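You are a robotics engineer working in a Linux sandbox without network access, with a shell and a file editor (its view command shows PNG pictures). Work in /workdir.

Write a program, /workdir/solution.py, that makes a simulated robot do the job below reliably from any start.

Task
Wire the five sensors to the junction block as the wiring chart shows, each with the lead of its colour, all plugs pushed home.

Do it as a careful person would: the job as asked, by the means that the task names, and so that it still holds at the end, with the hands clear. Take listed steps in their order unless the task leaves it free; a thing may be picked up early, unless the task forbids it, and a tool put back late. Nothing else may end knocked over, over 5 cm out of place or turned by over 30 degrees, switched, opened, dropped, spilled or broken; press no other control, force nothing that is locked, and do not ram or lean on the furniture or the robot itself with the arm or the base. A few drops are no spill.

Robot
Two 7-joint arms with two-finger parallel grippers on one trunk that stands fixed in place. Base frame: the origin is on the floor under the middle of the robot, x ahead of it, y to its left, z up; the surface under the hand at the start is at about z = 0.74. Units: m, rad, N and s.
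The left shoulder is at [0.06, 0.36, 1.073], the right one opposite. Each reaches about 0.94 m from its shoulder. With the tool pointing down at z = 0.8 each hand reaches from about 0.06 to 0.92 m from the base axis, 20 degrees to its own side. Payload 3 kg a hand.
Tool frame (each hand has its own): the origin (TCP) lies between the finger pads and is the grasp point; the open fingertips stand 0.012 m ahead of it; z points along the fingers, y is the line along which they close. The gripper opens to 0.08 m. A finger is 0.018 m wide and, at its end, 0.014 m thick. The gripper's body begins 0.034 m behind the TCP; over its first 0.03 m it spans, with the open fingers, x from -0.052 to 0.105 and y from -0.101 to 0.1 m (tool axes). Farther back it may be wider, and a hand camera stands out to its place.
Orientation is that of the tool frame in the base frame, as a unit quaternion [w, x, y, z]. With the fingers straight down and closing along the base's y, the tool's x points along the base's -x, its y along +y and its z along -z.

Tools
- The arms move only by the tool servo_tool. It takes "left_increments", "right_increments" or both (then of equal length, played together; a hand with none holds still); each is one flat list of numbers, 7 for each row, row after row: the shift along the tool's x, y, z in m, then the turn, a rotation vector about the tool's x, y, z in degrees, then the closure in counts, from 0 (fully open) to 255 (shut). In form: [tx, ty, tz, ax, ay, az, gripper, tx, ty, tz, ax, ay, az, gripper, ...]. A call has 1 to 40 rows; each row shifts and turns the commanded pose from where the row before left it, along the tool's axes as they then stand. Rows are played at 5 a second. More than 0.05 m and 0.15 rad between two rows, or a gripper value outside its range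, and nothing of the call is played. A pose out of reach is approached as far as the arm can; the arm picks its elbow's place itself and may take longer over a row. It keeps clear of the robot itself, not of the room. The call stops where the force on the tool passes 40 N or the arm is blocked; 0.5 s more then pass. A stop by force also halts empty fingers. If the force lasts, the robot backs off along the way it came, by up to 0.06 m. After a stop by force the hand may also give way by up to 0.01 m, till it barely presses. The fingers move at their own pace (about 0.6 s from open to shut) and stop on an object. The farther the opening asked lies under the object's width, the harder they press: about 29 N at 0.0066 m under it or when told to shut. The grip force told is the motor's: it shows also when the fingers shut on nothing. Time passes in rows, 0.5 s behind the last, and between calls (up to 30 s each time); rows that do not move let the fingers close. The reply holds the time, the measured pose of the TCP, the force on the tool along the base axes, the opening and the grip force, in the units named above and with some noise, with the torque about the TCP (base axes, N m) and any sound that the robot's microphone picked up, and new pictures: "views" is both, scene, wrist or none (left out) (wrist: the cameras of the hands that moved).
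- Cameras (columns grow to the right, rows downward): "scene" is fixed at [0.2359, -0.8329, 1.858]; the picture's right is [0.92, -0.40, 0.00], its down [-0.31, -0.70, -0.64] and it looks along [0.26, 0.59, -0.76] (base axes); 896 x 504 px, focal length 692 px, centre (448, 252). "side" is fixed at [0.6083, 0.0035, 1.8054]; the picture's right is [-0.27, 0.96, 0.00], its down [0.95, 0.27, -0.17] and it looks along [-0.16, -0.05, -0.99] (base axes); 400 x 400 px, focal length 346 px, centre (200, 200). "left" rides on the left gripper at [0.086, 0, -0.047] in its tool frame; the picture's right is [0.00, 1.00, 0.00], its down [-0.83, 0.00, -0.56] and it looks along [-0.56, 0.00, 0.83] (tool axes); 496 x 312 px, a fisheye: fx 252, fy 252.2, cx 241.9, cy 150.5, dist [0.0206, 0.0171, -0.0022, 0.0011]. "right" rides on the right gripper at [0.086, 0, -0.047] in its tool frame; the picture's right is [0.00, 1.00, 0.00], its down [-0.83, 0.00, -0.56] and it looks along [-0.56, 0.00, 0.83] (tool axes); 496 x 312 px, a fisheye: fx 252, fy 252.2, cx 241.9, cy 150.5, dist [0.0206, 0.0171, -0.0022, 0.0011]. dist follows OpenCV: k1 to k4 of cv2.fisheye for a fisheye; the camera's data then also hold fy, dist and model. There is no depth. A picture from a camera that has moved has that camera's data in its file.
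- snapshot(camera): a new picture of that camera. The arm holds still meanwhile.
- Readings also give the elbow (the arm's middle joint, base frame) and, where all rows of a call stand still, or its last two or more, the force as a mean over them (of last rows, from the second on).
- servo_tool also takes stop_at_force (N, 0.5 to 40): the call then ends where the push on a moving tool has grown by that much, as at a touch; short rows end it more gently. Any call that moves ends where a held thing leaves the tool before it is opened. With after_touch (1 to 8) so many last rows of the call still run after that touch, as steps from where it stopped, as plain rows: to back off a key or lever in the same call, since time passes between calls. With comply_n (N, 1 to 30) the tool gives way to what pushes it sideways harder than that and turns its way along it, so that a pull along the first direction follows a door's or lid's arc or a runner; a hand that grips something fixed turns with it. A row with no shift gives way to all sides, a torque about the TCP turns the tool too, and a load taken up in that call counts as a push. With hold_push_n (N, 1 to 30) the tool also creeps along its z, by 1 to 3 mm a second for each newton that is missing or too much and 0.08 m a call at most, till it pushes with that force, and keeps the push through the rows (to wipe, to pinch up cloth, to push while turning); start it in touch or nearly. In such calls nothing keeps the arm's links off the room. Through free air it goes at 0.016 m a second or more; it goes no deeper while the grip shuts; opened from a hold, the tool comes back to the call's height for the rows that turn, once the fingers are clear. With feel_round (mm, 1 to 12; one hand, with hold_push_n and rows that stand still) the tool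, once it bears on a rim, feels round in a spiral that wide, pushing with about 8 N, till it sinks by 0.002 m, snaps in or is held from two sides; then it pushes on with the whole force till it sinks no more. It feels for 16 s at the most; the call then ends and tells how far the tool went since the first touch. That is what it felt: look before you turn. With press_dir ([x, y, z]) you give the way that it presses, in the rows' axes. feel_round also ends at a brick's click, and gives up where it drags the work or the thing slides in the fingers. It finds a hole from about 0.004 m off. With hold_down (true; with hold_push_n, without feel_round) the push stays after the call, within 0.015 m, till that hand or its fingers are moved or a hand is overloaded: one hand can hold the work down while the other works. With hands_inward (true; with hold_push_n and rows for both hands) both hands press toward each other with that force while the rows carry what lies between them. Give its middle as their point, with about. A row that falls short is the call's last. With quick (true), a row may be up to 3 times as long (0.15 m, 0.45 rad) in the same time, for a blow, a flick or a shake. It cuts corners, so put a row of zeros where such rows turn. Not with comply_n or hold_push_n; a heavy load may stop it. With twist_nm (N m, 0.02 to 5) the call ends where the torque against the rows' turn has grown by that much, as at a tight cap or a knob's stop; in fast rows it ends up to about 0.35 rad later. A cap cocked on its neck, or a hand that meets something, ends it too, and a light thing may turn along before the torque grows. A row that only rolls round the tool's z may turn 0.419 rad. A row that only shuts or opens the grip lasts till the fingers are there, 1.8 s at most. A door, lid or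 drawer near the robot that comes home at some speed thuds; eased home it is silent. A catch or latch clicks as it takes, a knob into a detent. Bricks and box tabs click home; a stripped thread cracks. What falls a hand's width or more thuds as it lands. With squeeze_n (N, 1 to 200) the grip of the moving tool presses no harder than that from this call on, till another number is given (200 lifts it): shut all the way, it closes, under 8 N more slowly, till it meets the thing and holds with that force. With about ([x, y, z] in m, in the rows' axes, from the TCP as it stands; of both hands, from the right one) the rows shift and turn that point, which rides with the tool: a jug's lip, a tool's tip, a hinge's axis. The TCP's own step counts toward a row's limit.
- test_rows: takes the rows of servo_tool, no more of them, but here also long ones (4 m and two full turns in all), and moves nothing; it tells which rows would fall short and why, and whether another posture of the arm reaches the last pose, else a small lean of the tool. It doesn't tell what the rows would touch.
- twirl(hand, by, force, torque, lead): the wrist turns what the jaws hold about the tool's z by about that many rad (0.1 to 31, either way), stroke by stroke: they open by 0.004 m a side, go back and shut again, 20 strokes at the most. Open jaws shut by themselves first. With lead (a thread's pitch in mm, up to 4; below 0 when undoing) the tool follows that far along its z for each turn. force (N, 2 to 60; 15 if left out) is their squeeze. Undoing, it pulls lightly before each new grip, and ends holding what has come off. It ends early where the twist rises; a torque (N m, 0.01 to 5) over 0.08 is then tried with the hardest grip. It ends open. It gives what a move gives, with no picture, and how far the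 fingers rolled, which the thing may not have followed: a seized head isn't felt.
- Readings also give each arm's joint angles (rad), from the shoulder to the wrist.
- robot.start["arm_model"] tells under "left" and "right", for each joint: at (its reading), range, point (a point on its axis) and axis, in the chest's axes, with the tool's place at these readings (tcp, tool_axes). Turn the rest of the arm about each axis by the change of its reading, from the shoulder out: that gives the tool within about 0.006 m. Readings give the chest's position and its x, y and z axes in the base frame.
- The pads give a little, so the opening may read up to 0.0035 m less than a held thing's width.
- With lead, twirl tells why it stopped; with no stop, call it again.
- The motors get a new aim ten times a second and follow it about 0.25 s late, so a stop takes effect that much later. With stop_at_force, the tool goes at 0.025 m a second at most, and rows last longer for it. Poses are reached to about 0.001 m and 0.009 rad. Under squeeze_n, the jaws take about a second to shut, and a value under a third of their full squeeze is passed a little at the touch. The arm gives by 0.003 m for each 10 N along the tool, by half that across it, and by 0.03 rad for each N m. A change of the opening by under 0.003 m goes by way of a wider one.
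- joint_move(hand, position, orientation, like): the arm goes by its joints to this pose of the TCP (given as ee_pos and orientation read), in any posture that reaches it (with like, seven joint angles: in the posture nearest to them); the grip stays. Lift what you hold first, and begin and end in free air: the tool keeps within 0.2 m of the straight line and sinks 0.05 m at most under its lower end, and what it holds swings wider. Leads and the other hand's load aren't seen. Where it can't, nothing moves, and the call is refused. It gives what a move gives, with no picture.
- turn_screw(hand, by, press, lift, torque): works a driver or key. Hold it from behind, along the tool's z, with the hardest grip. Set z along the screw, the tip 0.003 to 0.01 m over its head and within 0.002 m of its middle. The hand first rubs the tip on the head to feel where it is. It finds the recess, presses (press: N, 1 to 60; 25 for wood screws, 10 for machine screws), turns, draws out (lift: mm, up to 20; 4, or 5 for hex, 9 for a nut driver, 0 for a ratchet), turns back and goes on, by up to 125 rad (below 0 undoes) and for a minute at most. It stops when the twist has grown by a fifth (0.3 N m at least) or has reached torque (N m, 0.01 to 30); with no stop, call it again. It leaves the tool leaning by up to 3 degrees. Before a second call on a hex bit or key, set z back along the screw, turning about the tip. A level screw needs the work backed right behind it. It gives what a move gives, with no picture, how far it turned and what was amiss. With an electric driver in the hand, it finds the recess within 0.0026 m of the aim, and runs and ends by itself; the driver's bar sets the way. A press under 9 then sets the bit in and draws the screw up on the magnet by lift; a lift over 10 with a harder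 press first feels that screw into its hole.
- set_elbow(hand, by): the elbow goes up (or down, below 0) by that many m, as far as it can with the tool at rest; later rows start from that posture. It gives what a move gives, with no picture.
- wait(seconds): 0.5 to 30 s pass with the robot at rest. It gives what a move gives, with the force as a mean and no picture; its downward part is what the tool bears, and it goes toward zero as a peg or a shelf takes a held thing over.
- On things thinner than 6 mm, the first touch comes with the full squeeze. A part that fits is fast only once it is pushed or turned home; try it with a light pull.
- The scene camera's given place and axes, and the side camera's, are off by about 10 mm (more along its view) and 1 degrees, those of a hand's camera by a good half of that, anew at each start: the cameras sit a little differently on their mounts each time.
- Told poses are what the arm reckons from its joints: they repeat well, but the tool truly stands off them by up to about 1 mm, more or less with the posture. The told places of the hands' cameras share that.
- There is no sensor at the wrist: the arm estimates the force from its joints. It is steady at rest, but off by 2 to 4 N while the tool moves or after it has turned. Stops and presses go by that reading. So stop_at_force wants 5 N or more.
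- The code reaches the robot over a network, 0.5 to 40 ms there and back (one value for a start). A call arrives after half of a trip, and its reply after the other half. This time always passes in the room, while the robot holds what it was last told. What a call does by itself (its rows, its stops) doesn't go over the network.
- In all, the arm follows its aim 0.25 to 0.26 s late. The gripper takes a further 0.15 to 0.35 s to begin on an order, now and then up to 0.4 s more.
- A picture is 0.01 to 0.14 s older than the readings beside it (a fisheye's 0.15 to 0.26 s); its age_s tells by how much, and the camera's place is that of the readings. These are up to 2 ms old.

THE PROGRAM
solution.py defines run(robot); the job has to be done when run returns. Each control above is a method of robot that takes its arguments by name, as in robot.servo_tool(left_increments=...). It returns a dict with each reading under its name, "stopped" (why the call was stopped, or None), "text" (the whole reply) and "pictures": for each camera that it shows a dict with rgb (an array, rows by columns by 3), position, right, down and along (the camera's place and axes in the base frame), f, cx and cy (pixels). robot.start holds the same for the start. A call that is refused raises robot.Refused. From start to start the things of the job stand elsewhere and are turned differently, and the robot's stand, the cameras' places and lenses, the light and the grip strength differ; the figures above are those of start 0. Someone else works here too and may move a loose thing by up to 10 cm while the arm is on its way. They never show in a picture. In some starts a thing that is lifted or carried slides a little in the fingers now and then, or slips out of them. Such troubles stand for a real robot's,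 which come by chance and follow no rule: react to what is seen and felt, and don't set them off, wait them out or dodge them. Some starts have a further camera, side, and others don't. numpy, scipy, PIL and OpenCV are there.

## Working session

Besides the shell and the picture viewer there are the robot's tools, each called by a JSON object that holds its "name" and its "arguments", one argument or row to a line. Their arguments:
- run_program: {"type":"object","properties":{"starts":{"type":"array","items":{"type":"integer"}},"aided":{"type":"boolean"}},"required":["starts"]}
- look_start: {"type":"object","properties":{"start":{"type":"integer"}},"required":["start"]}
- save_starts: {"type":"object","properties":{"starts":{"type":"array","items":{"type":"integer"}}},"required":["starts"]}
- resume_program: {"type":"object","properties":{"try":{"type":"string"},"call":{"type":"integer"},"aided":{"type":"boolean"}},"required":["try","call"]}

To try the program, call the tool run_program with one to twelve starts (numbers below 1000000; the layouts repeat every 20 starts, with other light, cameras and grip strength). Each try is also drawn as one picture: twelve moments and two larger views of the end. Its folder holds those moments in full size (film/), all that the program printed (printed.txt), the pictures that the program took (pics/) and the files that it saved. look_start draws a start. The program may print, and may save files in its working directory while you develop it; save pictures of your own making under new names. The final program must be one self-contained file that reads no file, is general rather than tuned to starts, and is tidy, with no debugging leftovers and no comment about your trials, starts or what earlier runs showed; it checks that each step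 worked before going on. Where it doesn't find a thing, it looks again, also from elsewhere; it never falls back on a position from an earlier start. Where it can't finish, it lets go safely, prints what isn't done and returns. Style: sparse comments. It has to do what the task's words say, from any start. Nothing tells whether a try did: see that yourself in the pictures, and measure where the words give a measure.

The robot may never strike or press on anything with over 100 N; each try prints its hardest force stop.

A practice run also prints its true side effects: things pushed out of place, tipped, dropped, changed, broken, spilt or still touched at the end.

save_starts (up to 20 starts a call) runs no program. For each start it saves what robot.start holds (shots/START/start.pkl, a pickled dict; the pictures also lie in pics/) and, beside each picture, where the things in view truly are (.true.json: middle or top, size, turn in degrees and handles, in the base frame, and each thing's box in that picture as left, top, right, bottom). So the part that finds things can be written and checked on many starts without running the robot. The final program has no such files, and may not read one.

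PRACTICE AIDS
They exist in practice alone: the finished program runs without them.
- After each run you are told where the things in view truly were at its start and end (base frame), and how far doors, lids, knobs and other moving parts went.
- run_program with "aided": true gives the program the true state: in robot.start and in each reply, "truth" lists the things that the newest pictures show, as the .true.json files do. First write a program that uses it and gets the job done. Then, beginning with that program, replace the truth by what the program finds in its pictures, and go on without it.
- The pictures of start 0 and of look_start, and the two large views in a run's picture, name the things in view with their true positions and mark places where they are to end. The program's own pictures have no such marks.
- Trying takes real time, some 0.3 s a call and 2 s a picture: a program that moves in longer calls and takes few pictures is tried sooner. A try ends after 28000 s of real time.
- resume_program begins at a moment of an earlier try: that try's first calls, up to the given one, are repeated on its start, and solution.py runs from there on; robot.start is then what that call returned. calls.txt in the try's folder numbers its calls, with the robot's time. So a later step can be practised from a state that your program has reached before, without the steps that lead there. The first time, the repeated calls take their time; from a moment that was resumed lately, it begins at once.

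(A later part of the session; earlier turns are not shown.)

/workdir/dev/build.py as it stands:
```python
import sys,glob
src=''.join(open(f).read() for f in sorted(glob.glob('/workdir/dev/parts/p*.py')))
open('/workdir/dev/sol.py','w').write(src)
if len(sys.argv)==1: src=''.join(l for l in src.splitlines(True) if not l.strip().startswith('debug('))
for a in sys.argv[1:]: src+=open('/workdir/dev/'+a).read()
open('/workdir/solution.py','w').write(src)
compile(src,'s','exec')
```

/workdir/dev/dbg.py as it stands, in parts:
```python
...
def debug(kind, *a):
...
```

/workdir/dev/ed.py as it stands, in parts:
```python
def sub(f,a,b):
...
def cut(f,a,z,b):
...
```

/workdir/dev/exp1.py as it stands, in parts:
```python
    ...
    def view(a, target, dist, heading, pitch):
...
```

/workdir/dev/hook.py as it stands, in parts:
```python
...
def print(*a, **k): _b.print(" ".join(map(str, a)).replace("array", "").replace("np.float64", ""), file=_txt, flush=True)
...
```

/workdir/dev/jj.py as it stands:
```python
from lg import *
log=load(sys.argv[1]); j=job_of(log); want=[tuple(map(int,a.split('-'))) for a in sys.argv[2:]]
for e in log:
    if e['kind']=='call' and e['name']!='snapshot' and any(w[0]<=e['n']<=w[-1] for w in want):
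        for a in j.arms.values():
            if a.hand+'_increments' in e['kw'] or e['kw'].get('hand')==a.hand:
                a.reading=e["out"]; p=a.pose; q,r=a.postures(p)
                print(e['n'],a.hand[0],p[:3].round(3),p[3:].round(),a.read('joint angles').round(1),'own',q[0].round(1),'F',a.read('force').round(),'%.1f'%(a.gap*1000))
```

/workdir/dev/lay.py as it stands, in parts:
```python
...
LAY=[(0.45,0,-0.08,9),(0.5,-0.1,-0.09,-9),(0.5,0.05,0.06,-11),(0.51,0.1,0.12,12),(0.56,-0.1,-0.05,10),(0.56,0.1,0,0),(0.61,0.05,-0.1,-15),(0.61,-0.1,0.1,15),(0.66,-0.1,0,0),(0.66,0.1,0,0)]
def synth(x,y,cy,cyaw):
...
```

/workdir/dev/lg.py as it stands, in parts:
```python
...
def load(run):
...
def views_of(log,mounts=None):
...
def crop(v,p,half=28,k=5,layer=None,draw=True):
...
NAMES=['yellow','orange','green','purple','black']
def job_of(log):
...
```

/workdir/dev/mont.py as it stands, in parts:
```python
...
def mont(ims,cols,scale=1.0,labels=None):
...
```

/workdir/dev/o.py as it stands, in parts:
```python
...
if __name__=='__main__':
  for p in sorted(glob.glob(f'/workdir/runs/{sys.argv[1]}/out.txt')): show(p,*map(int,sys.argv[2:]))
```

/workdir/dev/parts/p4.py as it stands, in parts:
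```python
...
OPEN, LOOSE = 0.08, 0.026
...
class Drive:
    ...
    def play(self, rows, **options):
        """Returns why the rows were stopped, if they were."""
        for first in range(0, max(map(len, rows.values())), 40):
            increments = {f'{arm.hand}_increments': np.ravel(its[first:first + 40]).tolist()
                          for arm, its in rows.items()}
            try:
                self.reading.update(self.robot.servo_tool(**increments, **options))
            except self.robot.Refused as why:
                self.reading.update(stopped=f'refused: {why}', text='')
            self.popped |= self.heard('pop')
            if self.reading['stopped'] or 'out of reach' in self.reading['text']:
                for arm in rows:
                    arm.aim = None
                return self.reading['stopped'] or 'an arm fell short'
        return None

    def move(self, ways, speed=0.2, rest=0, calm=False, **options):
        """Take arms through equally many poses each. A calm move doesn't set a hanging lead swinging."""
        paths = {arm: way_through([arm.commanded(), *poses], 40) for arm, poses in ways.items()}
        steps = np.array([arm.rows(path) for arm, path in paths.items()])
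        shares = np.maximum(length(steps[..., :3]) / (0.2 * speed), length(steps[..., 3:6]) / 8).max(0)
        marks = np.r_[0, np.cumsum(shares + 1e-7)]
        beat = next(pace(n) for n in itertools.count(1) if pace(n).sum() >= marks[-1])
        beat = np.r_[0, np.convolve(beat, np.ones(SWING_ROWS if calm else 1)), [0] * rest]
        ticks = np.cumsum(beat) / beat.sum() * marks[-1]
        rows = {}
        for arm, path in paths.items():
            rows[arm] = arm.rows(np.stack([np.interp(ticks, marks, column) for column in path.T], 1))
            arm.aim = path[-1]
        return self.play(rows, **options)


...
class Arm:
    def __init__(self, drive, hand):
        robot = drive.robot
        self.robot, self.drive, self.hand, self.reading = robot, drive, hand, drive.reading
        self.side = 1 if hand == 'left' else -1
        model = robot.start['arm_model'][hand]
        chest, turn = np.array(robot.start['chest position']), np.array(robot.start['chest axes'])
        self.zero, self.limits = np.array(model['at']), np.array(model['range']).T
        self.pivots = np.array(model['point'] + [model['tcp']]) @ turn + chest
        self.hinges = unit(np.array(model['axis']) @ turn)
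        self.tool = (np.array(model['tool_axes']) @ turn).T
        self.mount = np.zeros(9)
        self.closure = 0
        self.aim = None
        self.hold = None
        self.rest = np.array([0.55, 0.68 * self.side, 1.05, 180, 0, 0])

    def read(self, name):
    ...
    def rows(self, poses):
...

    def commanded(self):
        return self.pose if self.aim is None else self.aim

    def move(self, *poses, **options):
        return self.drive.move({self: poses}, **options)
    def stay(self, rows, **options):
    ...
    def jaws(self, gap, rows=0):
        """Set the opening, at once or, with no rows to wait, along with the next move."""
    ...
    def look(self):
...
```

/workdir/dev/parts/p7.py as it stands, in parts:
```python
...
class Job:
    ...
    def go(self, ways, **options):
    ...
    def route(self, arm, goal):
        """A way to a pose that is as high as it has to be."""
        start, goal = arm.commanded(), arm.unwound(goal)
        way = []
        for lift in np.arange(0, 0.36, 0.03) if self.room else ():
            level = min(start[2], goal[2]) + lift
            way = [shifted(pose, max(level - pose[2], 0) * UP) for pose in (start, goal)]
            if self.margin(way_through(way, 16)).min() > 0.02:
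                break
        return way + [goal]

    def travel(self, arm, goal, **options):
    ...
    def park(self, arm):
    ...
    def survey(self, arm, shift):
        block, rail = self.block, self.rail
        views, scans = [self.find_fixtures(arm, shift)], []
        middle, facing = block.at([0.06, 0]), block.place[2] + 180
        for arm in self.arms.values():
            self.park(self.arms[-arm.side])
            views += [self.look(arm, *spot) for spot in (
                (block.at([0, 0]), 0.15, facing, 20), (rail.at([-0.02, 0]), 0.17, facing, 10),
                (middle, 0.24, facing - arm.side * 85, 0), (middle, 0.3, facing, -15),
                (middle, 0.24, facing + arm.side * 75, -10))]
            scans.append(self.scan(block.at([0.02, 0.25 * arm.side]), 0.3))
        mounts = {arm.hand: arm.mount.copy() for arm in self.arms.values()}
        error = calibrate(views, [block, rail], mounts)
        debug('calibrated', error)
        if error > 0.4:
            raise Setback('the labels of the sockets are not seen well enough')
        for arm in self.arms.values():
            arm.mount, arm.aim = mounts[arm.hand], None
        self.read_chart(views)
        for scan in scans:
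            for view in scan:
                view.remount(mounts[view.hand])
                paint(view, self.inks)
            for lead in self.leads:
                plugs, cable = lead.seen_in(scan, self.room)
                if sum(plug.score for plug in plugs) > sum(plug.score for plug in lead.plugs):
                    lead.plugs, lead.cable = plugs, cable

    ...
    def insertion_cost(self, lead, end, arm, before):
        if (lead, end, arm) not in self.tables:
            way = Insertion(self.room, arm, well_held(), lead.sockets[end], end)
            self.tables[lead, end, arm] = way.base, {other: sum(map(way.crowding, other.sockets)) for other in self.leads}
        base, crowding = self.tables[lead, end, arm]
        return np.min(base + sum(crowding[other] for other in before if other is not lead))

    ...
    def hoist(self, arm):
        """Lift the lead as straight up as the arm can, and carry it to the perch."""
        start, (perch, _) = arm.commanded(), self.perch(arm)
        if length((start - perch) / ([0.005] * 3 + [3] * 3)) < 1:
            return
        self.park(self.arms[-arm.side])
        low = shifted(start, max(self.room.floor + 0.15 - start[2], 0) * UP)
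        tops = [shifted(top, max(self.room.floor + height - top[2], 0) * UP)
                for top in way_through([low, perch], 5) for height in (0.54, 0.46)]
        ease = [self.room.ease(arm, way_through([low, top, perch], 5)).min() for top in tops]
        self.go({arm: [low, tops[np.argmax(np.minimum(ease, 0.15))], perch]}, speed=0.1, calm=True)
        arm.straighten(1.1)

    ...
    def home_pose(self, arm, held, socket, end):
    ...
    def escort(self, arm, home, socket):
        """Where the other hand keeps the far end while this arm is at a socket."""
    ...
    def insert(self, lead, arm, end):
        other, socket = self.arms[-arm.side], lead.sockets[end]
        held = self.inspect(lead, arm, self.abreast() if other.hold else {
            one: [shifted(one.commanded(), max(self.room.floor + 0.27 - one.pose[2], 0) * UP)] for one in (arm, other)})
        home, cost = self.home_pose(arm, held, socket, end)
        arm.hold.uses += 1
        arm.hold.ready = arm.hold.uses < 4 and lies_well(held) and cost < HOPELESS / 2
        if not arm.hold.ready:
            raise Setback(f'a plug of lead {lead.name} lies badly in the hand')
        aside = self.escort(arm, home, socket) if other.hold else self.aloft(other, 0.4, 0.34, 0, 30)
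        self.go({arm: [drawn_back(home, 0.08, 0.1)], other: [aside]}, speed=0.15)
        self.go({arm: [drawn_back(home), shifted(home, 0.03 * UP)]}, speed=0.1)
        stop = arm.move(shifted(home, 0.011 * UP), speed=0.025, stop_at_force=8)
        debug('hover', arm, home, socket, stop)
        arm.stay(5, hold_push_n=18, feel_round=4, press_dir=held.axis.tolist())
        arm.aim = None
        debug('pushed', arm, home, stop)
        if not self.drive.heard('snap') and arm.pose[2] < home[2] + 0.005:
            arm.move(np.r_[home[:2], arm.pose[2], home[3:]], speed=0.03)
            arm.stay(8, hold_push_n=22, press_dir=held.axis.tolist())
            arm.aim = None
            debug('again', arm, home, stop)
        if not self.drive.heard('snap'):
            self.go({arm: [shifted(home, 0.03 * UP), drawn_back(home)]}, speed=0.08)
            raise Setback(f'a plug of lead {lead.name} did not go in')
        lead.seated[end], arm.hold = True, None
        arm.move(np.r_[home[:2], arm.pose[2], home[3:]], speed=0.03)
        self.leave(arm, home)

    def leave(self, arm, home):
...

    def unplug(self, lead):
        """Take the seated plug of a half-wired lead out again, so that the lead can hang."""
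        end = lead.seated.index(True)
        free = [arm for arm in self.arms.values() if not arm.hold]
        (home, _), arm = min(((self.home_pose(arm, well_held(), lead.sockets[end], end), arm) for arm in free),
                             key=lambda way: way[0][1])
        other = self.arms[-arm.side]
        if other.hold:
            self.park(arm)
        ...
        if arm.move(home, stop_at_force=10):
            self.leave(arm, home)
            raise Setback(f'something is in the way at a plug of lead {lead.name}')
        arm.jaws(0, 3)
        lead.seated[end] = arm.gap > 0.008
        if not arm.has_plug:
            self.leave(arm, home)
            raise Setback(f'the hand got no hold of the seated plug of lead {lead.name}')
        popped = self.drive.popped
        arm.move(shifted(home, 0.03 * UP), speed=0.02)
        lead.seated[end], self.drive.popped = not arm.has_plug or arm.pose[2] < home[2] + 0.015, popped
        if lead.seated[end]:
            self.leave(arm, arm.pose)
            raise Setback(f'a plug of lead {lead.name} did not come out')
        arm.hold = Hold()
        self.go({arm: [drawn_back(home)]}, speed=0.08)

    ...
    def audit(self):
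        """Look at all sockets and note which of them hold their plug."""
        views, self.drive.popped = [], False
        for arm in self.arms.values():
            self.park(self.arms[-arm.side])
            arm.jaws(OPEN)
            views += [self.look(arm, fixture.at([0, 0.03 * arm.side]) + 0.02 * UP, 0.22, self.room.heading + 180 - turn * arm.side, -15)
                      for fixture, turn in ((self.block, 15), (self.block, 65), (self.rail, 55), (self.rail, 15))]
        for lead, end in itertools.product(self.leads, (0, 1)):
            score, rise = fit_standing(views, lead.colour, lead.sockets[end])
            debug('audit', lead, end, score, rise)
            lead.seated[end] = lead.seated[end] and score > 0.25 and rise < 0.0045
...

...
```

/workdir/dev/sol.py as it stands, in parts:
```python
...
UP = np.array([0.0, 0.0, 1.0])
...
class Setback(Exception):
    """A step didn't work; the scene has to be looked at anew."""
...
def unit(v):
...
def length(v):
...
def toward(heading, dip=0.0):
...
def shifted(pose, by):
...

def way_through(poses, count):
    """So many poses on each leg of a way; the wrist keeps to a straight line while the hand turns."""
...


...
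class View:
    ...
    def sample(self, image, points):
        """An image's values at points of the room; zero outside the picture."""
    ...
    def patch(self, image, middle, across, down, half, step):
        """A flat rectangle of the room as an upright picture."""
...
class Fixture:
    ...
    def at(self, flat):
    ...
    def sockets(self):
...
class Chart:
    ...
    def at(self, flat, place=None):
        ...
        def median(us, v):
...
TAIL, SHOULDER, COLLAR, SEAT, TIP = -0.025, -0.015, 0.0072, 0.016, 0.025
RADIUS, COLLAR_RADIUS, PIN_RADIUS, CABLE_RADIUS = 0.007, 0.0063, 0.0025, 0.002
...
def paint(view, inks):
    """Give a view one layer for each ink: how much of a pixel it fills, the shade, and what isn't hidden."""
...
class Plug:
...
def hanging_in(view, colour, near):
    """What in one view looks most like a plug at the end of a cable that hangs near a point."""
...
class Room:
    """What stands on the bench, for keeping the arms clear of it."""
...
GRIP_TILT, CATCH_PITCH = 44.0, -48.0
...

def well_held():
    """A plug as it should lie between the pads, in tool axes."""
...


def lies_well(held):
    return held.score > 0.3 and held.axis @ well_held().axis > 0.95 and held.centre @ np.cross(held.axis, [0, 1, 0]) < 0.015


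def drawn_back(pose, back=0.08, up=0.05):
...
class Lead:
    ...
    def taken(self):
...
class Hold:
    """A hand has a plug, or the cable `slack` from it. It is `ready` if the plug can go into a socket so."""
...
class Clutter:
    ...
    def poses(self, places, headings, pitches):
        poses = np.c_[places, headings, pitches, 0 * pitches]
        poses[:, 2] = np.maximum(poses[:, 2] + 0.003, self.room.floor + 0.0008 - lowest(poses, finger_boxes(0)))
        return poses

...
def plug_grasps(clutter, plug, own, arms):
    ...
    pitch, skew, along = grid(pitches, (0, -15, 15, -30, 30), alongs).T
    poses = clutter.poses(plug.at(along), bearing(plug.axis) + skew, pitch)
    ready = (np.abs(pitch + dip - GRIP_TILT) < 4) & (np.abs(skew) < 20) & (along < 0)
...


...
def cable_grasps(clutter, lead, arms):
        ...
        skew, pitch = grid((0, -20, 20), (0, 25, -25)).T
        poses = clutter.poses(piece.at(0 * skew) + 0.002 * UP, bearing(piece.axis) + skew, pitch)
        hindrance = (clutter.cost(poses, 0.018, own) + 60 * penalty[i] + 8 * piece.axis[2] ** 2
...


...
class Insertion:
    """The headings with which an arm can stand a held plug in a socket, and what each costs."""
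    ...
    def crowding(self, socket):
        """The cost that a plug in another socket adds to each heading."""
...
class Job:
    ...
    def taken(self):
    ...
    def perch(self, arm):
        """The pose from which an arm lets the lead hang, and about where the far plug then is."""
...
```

```bash
cd /workdir/dev && cat > zz.py <<'E'
"""True height of the seated plugs through a try, where it changes."""
from lg import *
for run in sorted(glob.glob('/workdir/runs/'+sys.argv[1])):
    run=run.split('/')[-1]; log=load(run); j=job_of(log); last={}; o=[]
    for e in log:
        if e['kind']=='call':
            for x in e['out'].get('truth') or []:
                if x['name'].endswith('plug'):
                    l=j.leads[NAMES.index(x['name'].split()[0])]
                    for k,s in enumerate(l.sockets):
                        d=np.array(x['centre'])-s
                        z=(x['centre'][2]-(0.7873,0.8133)[k])*1000
                        if length(d[:2])<0.004 and z<9 and abs(z-last.get((l.name,k),0))>float(sys.argv[2]):
                            last[l.name,k]=z; o.append('%d:%s%d %.1f'%(e['n'],l.name[0],k,z))
    print(run,*o)
E
python3 zz.py '020_*' 0.45;python3 zz.py '018_*' 0.45; python3 o.py 020_start11 48 133 1 | cut -c1-1500; python3 jj.py 020_start11 47-54 | sed 's/own \[[^]]*\]//; s/  */ /g'
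```

```text
020_start10 139:p0 0.7 207:b1 0.7 391:o0 0.7
020_start11 105:p1 0.7 268:p0 0.7 396:p1 2.7 467:y1 0.7
020_start12 163:b0 0.7 261:g0 0.7 320:o1 5.7
020_start13 320:o0 4.7 321:o0 -0.3 392:y0 0.7
020_start7 162:b1 0.7 233:g1 0.7
020_start8
018_start1 331:o1 8.7 333:o1 -0.3
018_start2 259:p1 0.7
018_start3
018_start4 189:b0 0.7 396:y1 0.7
018_start5 335:p0 0.7 353:o0 0.7
018_start6 357:y0 0.7
020_start11 
48 == purple (0.66 [-29 -153 6] 0) (0.64 [19 -154 7] 0) ; R PLUG 4.9 a-7 g30 [88 0 0] ; FORCEr40 ; closed 12.9 30.2 ; dang 0.44 s37 11@99 ; catch l [110 -48 0] 0.2 ; c [26 -43 -58] ; dang 0.72 s0 7@163 ; catch l [75 -48 7] 0.5 ; c [-10 2 -8] ; releasing [3 -1 -2] [-3 2 -0] ; dang 0.70 s0 14@132 ; catch r [250 -49 -13] 0.0 ; c [-10 -2 -6] ; held 0.49 a-7 u9 t46 ; ins R [245 -44] 0.0 ; hover [0.3 -0.6 0] [0] ; snap ; pushed [-2.3 -2.5 -1.7] [0.2 -0.6 0.8] ; held 0.50 a-10 u11 t42 ; ins L [195 -48] 0.2 ; hover [0.2 0.1 -0.6] [1] ; snap ; pushed [0.2 -0.4 -1.7] [1 -1 1] ; order [B5 B3 B2 B1] 4.6 ; order [B5 B3 B2 B1] 4.6
133 == black (0.66 [-82 173 6] 0) (0.65 [-124 151 6] 0) ; L PLUG 4.0 a-3 g30 [-63 0 0]
47 r [ 0.595 -0.327 0.888] [120. 42. -0.] [-0.3 0.5 0.2 1.9 0.5 1.3 0.6] F [-2. 1. 0.] 80.0
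49 r [ 0.529 -0.261 0.792] [88. -0. -0.] [ 0.3 0.4 -0.1 2.4 0.1 0.3 1.7] F [-3. 0. 2.] 29.7
51 r [ 0.53 -0.262 0.769] [88. -0. -0.] [ 0.3 0.4 -0.1 2.4 0.1 0.3 1.7] F [-3. -0. 2.] 29.7
52 r [ 0.53 -0.262 0.752] [88. -0. -0.] [ 0.3 0.5 -0.1 2.4 0.1 0.2 1.7] F [0. 1. 3.] 29.9
53 r [ 0.53 -0.262 0.753] [88. -0. -0.] [ 0.3 0.5 -0.1 2.4 0.1 0.2 1.7] F [-1. 2. 2.] 12.9
54 r [ 0.528 -0.26 0.793] [88. 0. 0.] [ 0.3 0.4 -0.1 2.4 0.1 0.3 1.7] F [0. 1. 0.] 12.6
```

```bash
cd /workdir/dev && cat > t7.py <<'E'
from lg import *
run=sys.argv[1]; log=load(run); j=job_of(log); ims=[];lab=[]
D=[e for e in log if e['kind']=='dangling']
for w in map(int,sys.argv[2:]):
    e=min(D,key=lambda e:abs(e['n']-w))
    vs=[paint(v,j.inks) for v in views_of([x for x in log if e['n']-6<x.get('n',0)<=e['n']],j.mounts)][-4:]
    for v in vs[::2]:
        p=max(hanging_in(v,e['colour'],e['near']),key=lambda p:p.score)
        ims+=[crop(v,p,36,3),crop(v,p,36,3,e['colour'],False)]; lab+=['%d %.2f'%(v.n,p.score),'']
cv2.imwrite('../v/a.png',mont(ims,4,1.0,lab))
E
python3 t7.py 020_start12 287 340 600
```

```text
(no output)
```

View /workdir/v/a.png

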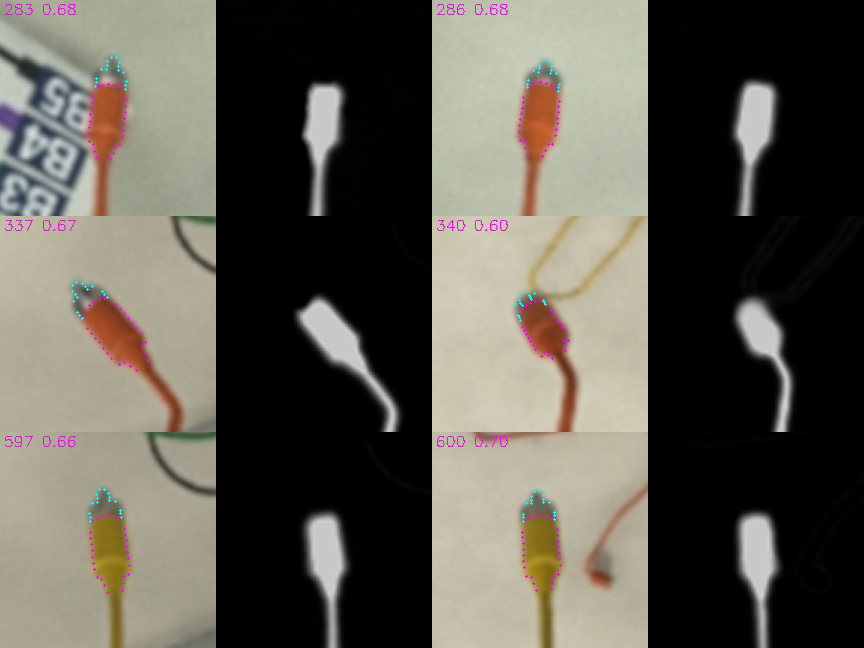

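```bash
cd /workdir/dev && cat > t.py <<'E'
from lg import *
for run in sorted(glob.glob('/workdir/runs/'+sys.argv[1])):
    run=run.split('/')[-1]; log=load(run); j=job_of(log); o=[]
    for e in log:
        if e['kind']=='call' and e['name']=='servo_tool' and e['n']>45:
            for a in j.arms.values():
                if a.hand+'_increments' in e['kw']:
                    a.reading=e['out']; a.hold=Hold()
                    for g in (a.rest,j.perch(a)[0]):
                        d=a.pose-g
                        if length(d[:3])<0.016 and length(d[3:])<4: o.append('%d%s%s'%(e['n'],a.hand[0],str(np.r_[d[:3]*1000].round().astype(int).tolist()).replace(' ','')))
    print(run,*o[:34])
E
python3 t.py '020_start1[12]'; python3 jj.py 020_start11 49-50 52-53 372-400 | sed 's/own \[[^]]*\]//; s/  */ /g'; grep -n "passed its" ../runs/020_start11/out.txt; head -c 600 ../runs/020_start11/calls.txt
```

```text
020_start11 56r[2,0,-2] 80l[0,0,-1] 124r[-1,-1,-1] 126l[1,0,0] 142l[0,1,1] 154r[-1,1,-2] 200r[0,0,-1] 202l[1,0,-1] 217l[2,0,-1] 241r[-1,0,-1] 271l[-1,1,-2] 273r[-1,0,0] 315r[-1,0,0] 317l[1,-1,3] 331l[-1,-2,0] 355r[1,0,1] 412r[1,-1,-2] 414l[0,1,0] 429r[1,-1,-1] 484l[1,0,-1] 493r[1,1,0] 503l[0,0,-1]
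020_start12 56r[0,0,-1] 110r[-2,1,0] 111l[-1,0,0] 126l[1,1,1] 167r[1,-1,0] 168l[1,0,0] 183l[-2,1,2] 207r[1,-1,-1] 265r[0,-1,0] 267l[1,0,2] 281l[1,-1,0] 295l[-1,0,2] 296r[0,0,1] 332r[1,0,1] 354r[1,0,1] 376r[1,0,1] 398r[1,0,1] 433r[1,0,2] 455r[1,0,2] 477r[1,0,2] 515r[2,-1,2] 537r[2,-1,2] 541l[1,-1,-5] 546r[-1,0,0] 560r[1,-1,3] 592r[1,-2,3] 614r[1,-2,3] 636r[1,-1,3] 658r[2,-2,3] 683l[1,0,1] 685r[0,0,0] 732l[0,0,-1] 741l[0,2,2] 785l[1,0,0]
49 r [ 0.529 -0.261 0.792] [88. -0. -0.] [ 0.3 0.4 -0.1 2.4 0.1 0.3 1.7] F [-3. 0. 2.] 29.7
52 r [ 0.53 -0.262 0.752] [88. -0. -0.] [ 0.3 0.5 -0.1 2.4 0.1 0.2 1.7] F [0. 1. 3.] 29.9
53 r [ 0.53 -0.262 0.753] [88. -0. -0.] [ 0.3 0.5 -0.1 2.4 0.1 0.2 1.7] F [-1. 2. 2.] 12.9
372 l [ 0.521 -0.089 1.197] [140. -20. 0.] [ 1.1 0.1 -0.3 1.8 -0. 1. 0.1] F [-3. 1. 1.] 79.8
375 l [ 0.621 -0.049 1.197] [ 85. -20. 0.] [ 0.8 0.4 -0.4 1.3 0.5 1.3 -1.2] F [-1. 2. 4.] 79.8
378 l [ 0.61 -0.123 1.042] [ 85. -48. 10.] [ 0.7 0.5 -0.2 1.6 1.1 1.1 -1.6] F [-1. 2. 3.] 79.8
379 l [ 0.607 -0.152 1.042] [ 85. -48. 10.] [ 0.8 0.5 -0.2 1.5 1.1 1. -1.5] F [-3. 0. 4.] 79.8
381 l [ 0.607 -0.152 1.043] [ 85. -48. 11.] [ 0.8 0.6 -0.2 1.5 1.1 1.1 -1.5] F [-2. 3. 5.] 12.9
382 r [ 0.652 -0.139 1.086] [180. 18. -45.] [-0.3 0.4 0.5 1.6 0.6 1.4 -0.1] F [ 3. 2. -4.] 12.9
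382 l [ 0.583 -0.041 1.019] [165. -10. 32.] [ 0.9 0.3 -0.3 2. 0.9 0.7 -0.2] F [-2. 0. 4.] 12.9
383 l [ 0.583 -0.041 1.019] [165. -10. 32.] [ 0.9 0.3 -0.3 2. 0.9 0.7 -0.2] F [-1. 0. 3.] 12.9
386 l [ 0.583 -0.041 1.019] [198. -10. 24.] [ 1.1 0.3 -0.5 2.1 0.4 0.4 0.7] F [1. 1. 1.] 12.9
389 r [ 0.557 -0.13 1.01 ] [210. -20. -0.] [-0.2 -0.1 0.6 2.4 0.2 0.4 -0.2] F [ 3. 1. -2.] 12.9
389 l [0.688 0.023 0.976] [110. -48. 0.] [ 0.4 0.4 -0. 1.9 1.3 0.6 -1.8] F [-3. 2. 2.] 12.9
390 l [ 0.707 -0.033 0.852] [110. -48. -0.] [ 0.5 0.8 0. 1.6 1.4 0.5 -2. ] F [-3. 2. 2.] 12.9
391 l [ 0.707 -0.033 0.833] [110. -48. -0.] [ 0.5 0.8 0.1 1.6 1.5 0.5 -2. ] F [ 2. -1. 3.] 12.9
393 l [ 0.709 -0.032 0.82 ] [110. -49. -0.] [ 0.5 0.8 0.1 1.6 1.5 0.5 -2.1] F [ 1. -2. 1.] 12.9
394 l [ 0.709 -0.032 0.821] [110. -48. -0.] [ 0.5 0.9 0.1 1.6 1.5 0.5 -2. ] F [-1. -1. 1.] 12.9
395 l [ 0.709 -0.031 0.821] [110. -48. -0.] [ 0.5 0.8 0.1 1.6 1.5 0.5 -2. ] F [ 0. -1. 1.] 26.0
396 l [0.688 0.025 0.926] [110. -48. -0.] [ 0.4 0.5 0. 1.8 1.4 0.6 -1.9] F [1. 0. 2.] 26.0
397 r [ 0.585 -0.04 1.02 ] [195. -10. -32.] [-0.2 0.2 0.7 2.1 0.6 0.7 -0.2] F [ 2. 1. -2.] 12.9
397 l [0.652 0.061 1.085] [180. 18. 45.] [ 0.4 0.4 -0.2 1.5 0.9 1.5 -0.1] F [ 2. -2. 1.] 26.0
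398 r [ 0.585 -0.04 1.019] [195. -10. -32.] [-0.2 0.2 0.7 2.1 0.6 0.7 -0.2] F [ 3. 1. -2.] 12.9
6:   [53 t=107] stopped in row 1 (right hand): the force on the tool passed its limit at 40 N (the readings are from after the stop); the commanded pose is now the measured one
1 3.4 s servo_tool
2 6.1 s servo_tool
3 6.1 s snapshot
4 8.5 s servo_tool
5 8.5 s snapshot
6 12.2 s servo_tool
7 12.2 s snapshot
8 14.3 s servo_tool
9 14.3 s snapshot
10 17.9 s servo_tool
11 17.9 s snapshot
12 21.4 s servo_tool
13 21.4 s snapshot
14 24.7 s servo_tool
15 24.7 s snapshot
16 27.6 s servo_tool
17 27.6 s snapshot
18 29.9 s servo_tool
19 29.9 s snapshot
20 32.0 s servo_tool
21 32.0 s snapshot
22 34.9 s servo_tool
23 40.4 s servo_tool
24 40.4 s snapshot
25 42.5 s servo_tool
26 42.5 s snapshot
27 45.9 s servo_tool
28 46.0 s snapshot
29 49.4 s servo_tool
30 49.4 s snapshot
31 52.1 s se
```

```bash
cd /workdir/dev && cat > t.py <<'E'
from lg import *
log=load('020_start11'); j=job_of(log); last=None; s=j.leads[3].sockets[1]
for e in log:
    if e['kind']=='call':
        for x in e['out'].get('truth') or []:
            if x['name']=='purple plug' and length((x['centre']-s)[:2])<0.005:
                k=(x['centre'],x.get('tilt'))
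                if k!=last: print(e['n'],e['name'][:4],k,end=' | ')
                last=k
V=views_of([x for x in log if x.get('n',0)>484],j.mounts); ims=[];lab=[]
for v in V:
    paint(v,j.inks); ims.append(crop(v,Plug(s+SEAT*UP,-UP),45,3)[::-1,::-1].copy()); lab.append(str(v.n))
cv2.imwrite('../v/a.png',mont(ims,4,1.0,lab))
E
python3 t.py
```

```text
102 serv ([0.712, -0.159, 0.842], 0) | 103 serv ([0.712, -0.159, 0.823], 0) | 105 serv ([0.711, -0.162, 0.814], 7) | 106 serv ([0.711, -0.161, 0.814], 5) | 107 serv ([0.712, -0.161, 0.814], 4) | 116 serv ([0.712, -0.161, 0.814], 3) | 297 serv ([0.712, -0.16, 0.814], 1) | 396 serv ([0.712, -0.16, 0.816], 2) | 
```

View /workdir/v/a.png

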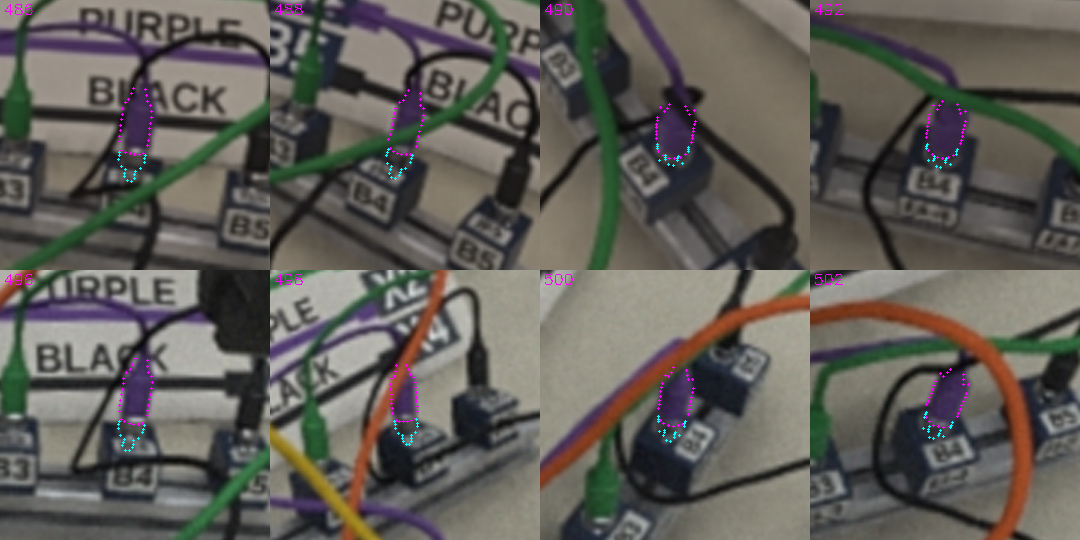

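```bash
cd /workdir/dev && cat > au.py <<'E'
from lg import *
import os
def audits(pats):
    for pat in pats:
      for run in sorted(glob.glob('/workdir/runs/'+pat)):
        run=run.split('/')[-1]; f=f'/tmp/au_{run}.pkl'
        if not os.path.exists(f):
            log=load(run); S=[x for x in log if x['kind']=='call' and x['name']=='snapshot'][-8:]
            pickle.dump([log[0]]+[x for x in log if x['kind']=='cal']+S,open(f,'wb'))
        log=pickle.load(open(f,'rb')); j=job_of(log)
        yield run,j,[paint(v,j.inks) for v in views_of(log,j.mounts)]
E
cat > t.py <<'E'
from au import *
ims=[]
for run,j,V in audits(['020_start11','018_start4']):
  for lead,end in ((3,1),(4,0),(4,1),(1,1)):
    row=[]
    for v in V:
        c=j.leads[lead].sockets[end]+SEAT*UP; a=unit(np.cross(UP,c-v.position)); n=np.cross(UP,a)
        im=v.patch(v.rgb,c+RADIUS*n,a,-UP,(0.012,0.022),0.00035)[:,:,::-1].astype(np.uint8).copy()
        im[int((0.022+COLLAR)/0.00035),:8]=(0,0,255)
        row.append(im)
    ims.append(np.hstack(row))
cv2.imwrite('../v/a.png',np.hstack([np.vstack(ims[:4]),np.vstack(ims[4:])]))
E
python3 t.py
```

```text
(no output)
```

View /workdir/v/a.png

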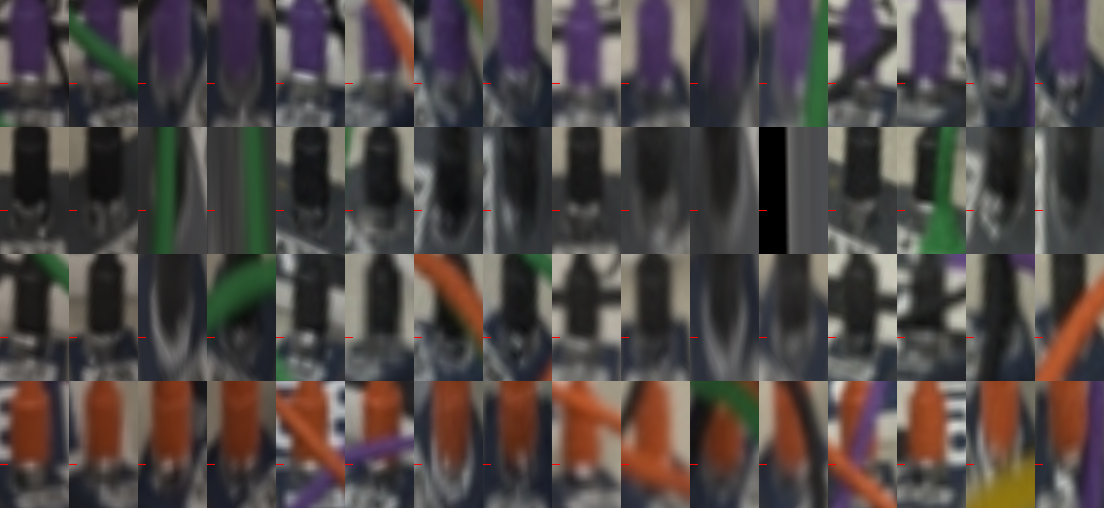

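```bash
cd /workdir/dev && cat > t.py <<'E'
from au import *
def rise_in(view,colour,socket,mode):
    sight=unit(socket-view.position)
    if sight[2]<-0.78: return np.nan
    aside=unit(np.cross(UP,sight)); near=np.cross(UP,aside)
    rises=np.arange(-0.006,0.0151,0.00025)
    ring=np.array([np.sin(a)*aside+np.cos(a)*near for a in np.linspace(-0.55,0.55,7)])*RADIUS
    points=socket+(SEAT-COLLAR+rises)[:,None,None]*UP+ring
    if view.sample(view.clear,points).min()<0.9: return np.nan
    fill=view.sample(view.layers[colour],points)[...,0].mean(1)
    rgb=view.sample(view.rgb,points)
    body=np.median(rgb[rises>0.007].reshape(-1,3),0)
    d=length(rgb-np.median(rgb[rises>0.007],0)).mean(1)
    if fill[rises>0.007].min()<0.6: return np.nan
    if mode==0:
        k=np.r_[np.ones(8),0,-np.ones(8)]; s=np.convolve(fill,k,'valid'); return rises[8:-8][np.argmax(s)]
    level=0.5*np.median(d[rises<-0.001])
    if d[rises>0.007].max()>level: return np.nan
    return rises[d>level].max()
for mode in (0,1):
  A=[]
  for run,j,V in audits(['020_*','018_*']):
    R=np.array([[rise_in(v,l.colour,s,mode) for l in j.leads for s in l.sockets] for v in V])*1000
    import warnings; warnings.simplefilter('ignore')
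    m=np.nanmedian(R,0); A.append(m)
    if mode: print(run,m.round(1),np.isfinite(R).sum(0))
    if run=='020_start11' and mode: print(R.round(1))
  print(np.nanmedian(A,0).round(1),np.nanstd(A,0).round(1))
E
python3 t.py
```

```text
[ 0.9  0.8  0.6  1.   1.4  0.6  0.5 -0.3  1.1  0.6] [0.9 0.7 0.7 0.9 0.6 1.4 0.6 1.5 0.7 0.4]
020_start10 [1.  0.8 1.5 1.5 1.3 4.5 2.5 0.9 1.5 0.8] [3 5 4 3 3 1 3 2 4 5]
020_start11 [0.8 1.6 0.9 1.6 2.3 1.9 2.3 4.5 1.6 1.3] [4 6 4 4 3 4 3 4 4 5]
[[ 0.   1.8  0.5  1.3  2.3  0.8  3.   4.3  2.3  1.3]
 [ 1.3  2.5  1.5  2.5  3.5  2.   nan  nan  2.8  1.5]
 [ 0.8  2.   nan  2.   nan  nan  nan  nan  nan  nan]
 [ nan -0.2  nan  nan  nan  nan  nan  nan  nan  nan]
 [ 0.8  1.5  0.8  1.3  nan  2.5  2.3  4.8  1.   2.8]
 [ nan  0.8  1.   nan  0.8  1.8  1.   5.   0.5  1. ]
 [ nan  nan  nan  nan  nan  nan  nan  4.3  nan  nan]
 [ nan  nan  nan  nan  nan  nan  nan  nan  nan  1. ]]
020_start12 [0.8 0.5 nan nan 1.8 2.4 3.4 1.3 1.9 1.3] [3 6 0 0 3 2 4 5 6 6]
020_start13 [1.5 0.4 1.3 1.3 1.3 1.1 1.3 0.3 1.6 1. ] [3 6 3 3 1 4 3 3 4 5]
020_start7 [0.3 0.5 0.8 1.3 1.  1.5 1.  1.  0.6 1.5] [3 6 4 3 2 3 3 3 4 4]
020_start8 [2.1 3.8 2.8 1.1 2.9 3.3 1.8 3.6 2.9 1.6] [2 3 4 2 2 3 3 4 4 6]
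018_start1 [-0.2  1.4  0.6  2.6  0.5  1.   1.3  0.6  2.   0.5] [3 4 4 2 3 1 4 2 4 5]
018_start2 [0.5 0.5 1.1 0.9 2.3 1.1 0.5 2.  1.6 0.8] [3 5 4 4 3 4 2 3 4 5]
018_start3 [-0.2  1.5  0.8  0.3  1.8  1.   1.3  0.8  1.4  1.3] [3 5 4 3 3 4 3 2 4 3]
018_start4 [-0.1  0.6  1.   1.5  1.3  0.5  1.5  0.8  3.3  1.8] [2 6 4 3 1 3 3 3 3 5]
018_start5 [0.3 1.5 0.5 0.8 1.5 3.6 1.  0.3 1.8 0.5] [3 7 4 5 3 2 3 5 5 5]
018_start6 [1.  0.5 0.6 0.5 1.5 0.3 0.3 2.  0.6 1. ] [3 5 4 5 3 4 3 5 4 4]
[0.6 0.7 0.9 1.3 1.5 1.3 1.3 0.9 1.6 1.1] [0.7 0.9 0.6 0.6 0.6 1.3 0.8 1.3 0.7 0.4]
```

```bash
cd /workdir/dev && cat > t.py <<'E'
from lay import *
def held(tilt,along,under):
    axis=toward(0,-tilt); return Plug(along*axis+under*np.cross(axis,[0,1,0]),axis)
for L in (LAY[1],LAY[4],LAY[9]):
  j=synth(*L)
  for l in j.leads: l.seated=[True,True]
  for h in ((44,.008,.007),(44,.014,.004),(30,.012,0),(20,.012,0),(60,.018,.004)):
    o=[]
    for l in j.leads:
        for end in (0,1):
            r=[]
            for arm in j.arms.values():
                way=Insertion(j.room,arm,held(*h),l.sockets[end],end)
                c=way.base-((way.TURNS + (10, 65)[end] * arm.side) / (50, 30)[end]) ** 2+sum(way.crowding(s) for s in j.taken() if s is not l.sockets[end])
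                r.append((c.min(),arm.hand[0],way.TURNS[c.argmin()]))
            o.append('%s%d %.1f%s%.0f'%(l.name[0],end,*min(r)))
    print(L[:2],h,' | '.join(o))
E
python3 t.py
```

```text
(0.5, -0.1) (44, 0.008, 0.007) y0 0.0l-90 | y1 0.0l-110 | o0 0.2l-85 | o1 2.2r-25 | g0 0.0l10 | g1 0.1l5 | p0 17.3r110 | p1 1.7l20 | b0 0.0r55 | b1 0.0l0
(0.5, -0.1) (44, 0.014, 0.004) y0 0.0l-85 | y1 0.0l-110 | o0 0.0l-100 | o1 2.2r-20 | g0 0.0l10 | g1 0.2l5 | p0 12.9r110 | p1 1.7l20 | b0 0.0r55 | b1 0.0l5
(0.5, -0.1) (30, 0.012, 0) y0 27.9l-85 | y1 0.0l-110 | o0 27.9l-100 | o1 30.8l20 | g0 27.9l10 | g1 31.8l20 | p0 70.2r110 | p1 28.2l20 | b0 27.9r50 | b1 0.0r45
(0.5, -0.1) (20, 0.012, 0) y0 139.4l-90 | y1 4.5l-110 | o0 139.4l-100 | o1 18.5l20 | g0 139.4r55 | g1 16.3l20 | p0 434.0r110 | p1 12.1l20 | b0 139.4r45 | b1 4.5r45
(0.5, -0.1) (60, 0.018, 0.004) y0 0.0r-75 | y1 0.0l-110 | o0 0.0l-110 | o1 0.7r-65 | g0 0.0l10 | g1 0.7l-65 | p0 0.6l55 | p1 0.7l-65 | b0 0.0r70 | b1 0.0l10
(0.56, -0.1) (44, 0.008, 0.007) y0 0.0l-90 | y1 0.0l-75 | o0 0.2l-85 | o1 1.7r-20 | g0 0.0l10 | g1 0.1l5 | p0 17.3r110 | p1 0.8l-10 | b0 0.0r60 | b1 0.0r55
(0.56, -0.1) (44, 0.014, 0.004) y0 0.0l-85 | y1 0.0l-75 | o0 0.0l-100 | o1 1.7r-20 | g0 0.0l10 | g1 0.2l5 | p0 12.9r110 | p1 0.7l-10 | b0 0.0r55 | b1 0.0r55
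(0.56, -0.1) (30, 0.012, 0) y0 27.9l-85 | y1 0.0l-75 | o0 27.9l-100 | o1 30.4r-20 | g0 27.9l10 | g1 31.8l20 | p0 70.2r110 | p1 28.3l20 | b0 27.9r50 | b1 0.0r50
(0.56, -0.1) (20, 0.012, 0) y0 139.4l-90 | y1 4.5l-75 | o0 139.4l-100 | o1 15.1r-20 | g0 139.4r50 | g1 16.6l20 | p0 434.0r110 | p1 13.6l20 | b0 139.4r50 | b1 4.5r45
(0.56, -0.1) (60, 0.018, 0.004) y0 0.0r-75 | y1 0.0l-80 | o0 0.0l-110 | o1 0.7l-65 | g0 0.0l10 | g1 0.7l-65 | p0 0.6l55 | p1 0.7l-65 | b0 0.0r70 | b1 0.0r50
(0.66, 0.1) (44, 0.008, 0.007) y0 0.0l-90 | y1 0.0l-95 | o0 0.2l-85 | o1 6.2l-20 | g0 0.0l35 | g1 0.1r5 | p0 17.3r110 | p1 0.5r-10 | b0 0.0l45 | b1 0.0l5
(0.66, 0.1) (44, 0.014, 0.004) y0 0.0l-85 | y1 0.0l-95 | o0 0.0l-100 | o1 2.7l-90 | g0 0.0l35 | g1 0.2r5 | p0 12.9r110 | p1 0.5r-10 | b0 0.0l50 | b1 0.0l5
(0.66, 0.1) (30, 0.012, 0) y0 27.9l-85 | y1 0.0l-90 | o0 27.9l-100 | o1 35.3l20 | g0 27.9l35 | g1 33.4l20 | p0 70.2r110 | p1 28.2l20 | b0 27.9l45 | b1 0.0r65
(0.66, 0.1) (20, 0.012, 0) y0 139.4l-90 | y1 4.5l-85 | o0 139.4l-100 | o1 22.3l20 | g0 140.0l45 | g1 18.6l20 | p0 428.1r-25 | p1 12.4l20 | b0 139.4r70 | b1 4.5r60
(0.66, 0.1) (60, 0.018, 0.004) y0 0.0l-75 | y1 0.0l-100 | o0 0.0l-110 | o1 0.7l-65 | g0 0.0l20 | g1 0.7l-65 | p0 0.6l55 | p1 0.7l-65 | b0 0.0l55 | b1 0.0l10
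```

```bash
cd /workdir/dev && cat > e.py <<'E'
from ed import *
import re
# rows always start from the measured pose
sub('p4','''                for arm in rows:
                    arm.aim = None
''','')
sub('p4','''        rows = {}
        for arm, path in paths.items():
            rows[arm] = arm.rows(np.stack([np.interp(ticks, marks, column) for column in path.T], 1))
            arm.aim = path[-1]
        return self.play(rows, **options)''','''        return self.play({arm: arm.rows(np.stack([np.interp(ticks, marks, column) for column in path.T], 1))
                          for arm, path in paths.items()}, **options)''')
sub('p4','''        self.closure = 0
        self.aim = None
''','''        self.closure = 0
''')
sub('p4','''    def commanded(self):
        return self.pose if self.aim is None else self.aim

''','')
sub('p4','''        self.aim = None
''','')
sub('p7','arm.mount, arm.aim = mounts[arm.hand], None','arm.mount = mounts[arm.hand]')
for f in ('p4','p7'):
    p=f'parts/{f}.py'; s=open(p).read().replace('.commanded()','.pose'); s=re.sub(r' +arm.aim = None\n','',s); open(p,'w').write(s)
sub('p6','np.maximum(poses[:, 2] + 0.003, self','np.maximum(poses[:, 2], self')
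sub('p6','clutter.poses(plug.at(along), bearing','clutter.poses(plug.at(along) + 0.0065 * UP, bearing')
sub('p6','piece.at(0 * skew) + 0.002 * UP','piece.at(0 * skew) + 0.005 * UP')
cut('p6','def well_held():','def lies_well','''def held_plug(tilt=GRIP_TILT, along=0.008, under=0.007):
    """A plug between the pads, in tool axes; unless told otherwise, as it should lie there."""
    axis = toward(0, -tilt)
    return Plug(along * axis + under * np.cross(axis, [0, 1, 0]), axis)


''')
for f in ('p6','p7'):
    p=f'parts/{f}.py'; s=open(p).read().replace('well_held()','held_plug()'); open(p,'w').write(s)
cut('p7','    def unplug(self, lead):','        popped = self.drive.popped','''    def take_standing(self, lead, end, held):
        """Shut a free hand on a plug in its socket; returns that arm and its pose."""
        socket = lead.sockets[end]
        ways = {arm: self.home_pose(arm, held, socket, end) for arm in self.arms.values() if not arm.hold}
        arm = min(ways, key=lambda arm: ways[arm][1])
        other, (home, _) = self.arms[-arm.side], ways[arm]
        if other.hold:
            self.park(arm)
            pose = self.escort(arm, home, socket)
            self.go({other: [at_height(other.pose, pose[2]), pose]}, speed=0.12)
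        else:
            self.park(other)
        arm.jaws(LOOSE)
        self.travel(arm, drawn_back(home))
        self.go({arm: [drawn_back(home, 0.05, 0.003)]}, speed=0.08)
        if not all(arm.move(home, stop_at_force=10) for _ in range(2)):
            arm.jaws(0, 3)
            lead.seated[end] = arm.gap > 0.008
        if not arm.has_plug:
            self.leave(arm, home)
            raise Setback(f'the hand got no hold of a seated plug of lead {lead.name}')
        return arm, home

    def reseat(self, lead, end):
        held = held_plug(60, 0.016, 0.004)
        arm, home = self.take_standing(lead, end, held)
        debug('again', arm, home, 'before')
        arm.stay(8, hold_push_n=22, press_dir=held.axis.tolist())
        debug('again', arm, home, 'after')
        arm.move(home, speed=0.03)
        self.leave(arm, home)

    def unplug(self, lead):
        """Take the seated plug of a half-wired lead out again, so that the lead can hang."""
        end = lead.seated.index(True)
        arm, home = self.take_standing(lead, end, held_plug())
''')
sub('p1','''def way_through(''','''def at_height(pose, z):
    return np.r_[pose[:2], z, pose[3:]]


def raised(pose, z):
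    return at_height(pose, max(z, pose[2]))


def way_through(''')
sub('p7','shifted(pose, max(level - pose[2], 0) * UP)','raised(pose, level)')
sub('p7','shifted(start, max(self.room.floor + 0.15 - start[2], 0) * UP)','raised(start, self.room.floor + 0.15)')
sub('p7','''[shifted(top, max(self.room.floor + height - top[2], 0) * UP)
                for top''','[raised(top, self.room.floor + height) for top')
sub('p7','shifted(one.pose, max(self.room.floor + 0.27 - one.pose[2], 0) * UP)','raised(one.pose, self.room.floor + 0.27)')
p='parts/p7.py'; s=open(p).read().replace('np.r_[home[:2], arm.pose[2], home[3:]]','at_height(home, arm.pose[2])'); open(p,'w').write(s)
sub('p7','''            views += [self.look(arm, fixture.at([0, 0.03 * arm.side]) + 0.02 * UP, 0.22, self.room.heading + 180 - turn * arm.side, -15)
                      for fixture, turn in ((self.block, 15), (self.block, 65), (self.rail, 55), (self.rail, 15))]
''','''            views += [self.look(arm, self.block.at([0.06, 0.04 * arm.side]) + 0.02 * UP, 0.28,
                                self.room.heading + 180 - turn * arm.side, -32) for turn in (5, 30, 55, 80)]
''')
E
python3 e.py && cat > mkres.py <<'E'
"""mkres.py RUN SEATED(5 digits 0..3) 'code' : build a solution that goes on in RUN with its calibration."""
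from lg import *
import os
log=load(sys.argv[1]); c=[x for x in log if x['kind']=='cal'][0]
s=f'''

def run(robot):
    j = Job(robot)
    mounts = { {k:v.tolist() for k,v in c['mounts'].items()} }
    for a in j.arms.values():
        a.mount[:] = mounts[a.hand]; a.closure = 255 if a.read('grip_force') > 10 else round(255 * (1 - min(a.gap / OPEN, 1)))
        a.hold = Hold(a.has_plug, 0 if a.has_plug else 0.05) if a.closure == 255 else None
    j.block.place, j.rail.place, j.chart.place, j.inks = map(np.array, {[c[k].tolist() for k in ('block','rail','chart','inks')]})
    j.block.floor = j.rail.floor = {float(c['floor'])}
    j.room = Room(j.block, j.rail, j.chart)
    j.leads = [Lead(i, 'B%d to X%d' % (i + 1, p + 1), j.block.sockets()[p], j.rail.sockets()[i]) for i, p in enumerate((4, 0, 6, 1, 3))]
    for l, k in zip(j.leads, '{sys.argv[2]}'): l.seated = [bool(int(k) & 1), bool(int(k) & 2)]
    debug('calibrated', 0); debug('survey', j, 0, 0, 0)
    globals()['_LEAD'] = j.leads[0]
    j.survey = lambda *a: None
    Y, O, G, P, B = j.leads; L, R = j.arms[1], j.arms[-1]
'''+''.join('    '+l+'\n' for l in sys.argv[3].split('\n'))
open('res.py','w').write(s); os.system('python3 build.py res.py hook.py dbg.py')
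E
grep -n "arm_model" -c parts/p4.py; python3 mkres.py 020_start11 33333 'j.audit(); j.reseat(P,1); j.reseat(P,0); j.reseat(O,1); j.audit()'; sed -n 482,486p ../runs/020_start11/calls.txt
```

```text
1
482 967.1 s servo_tool
483 969.6 s servo_tool
484 972.3 s servo_tool
485 975.2 s servo_tool
486 975.3 s snapshot
```

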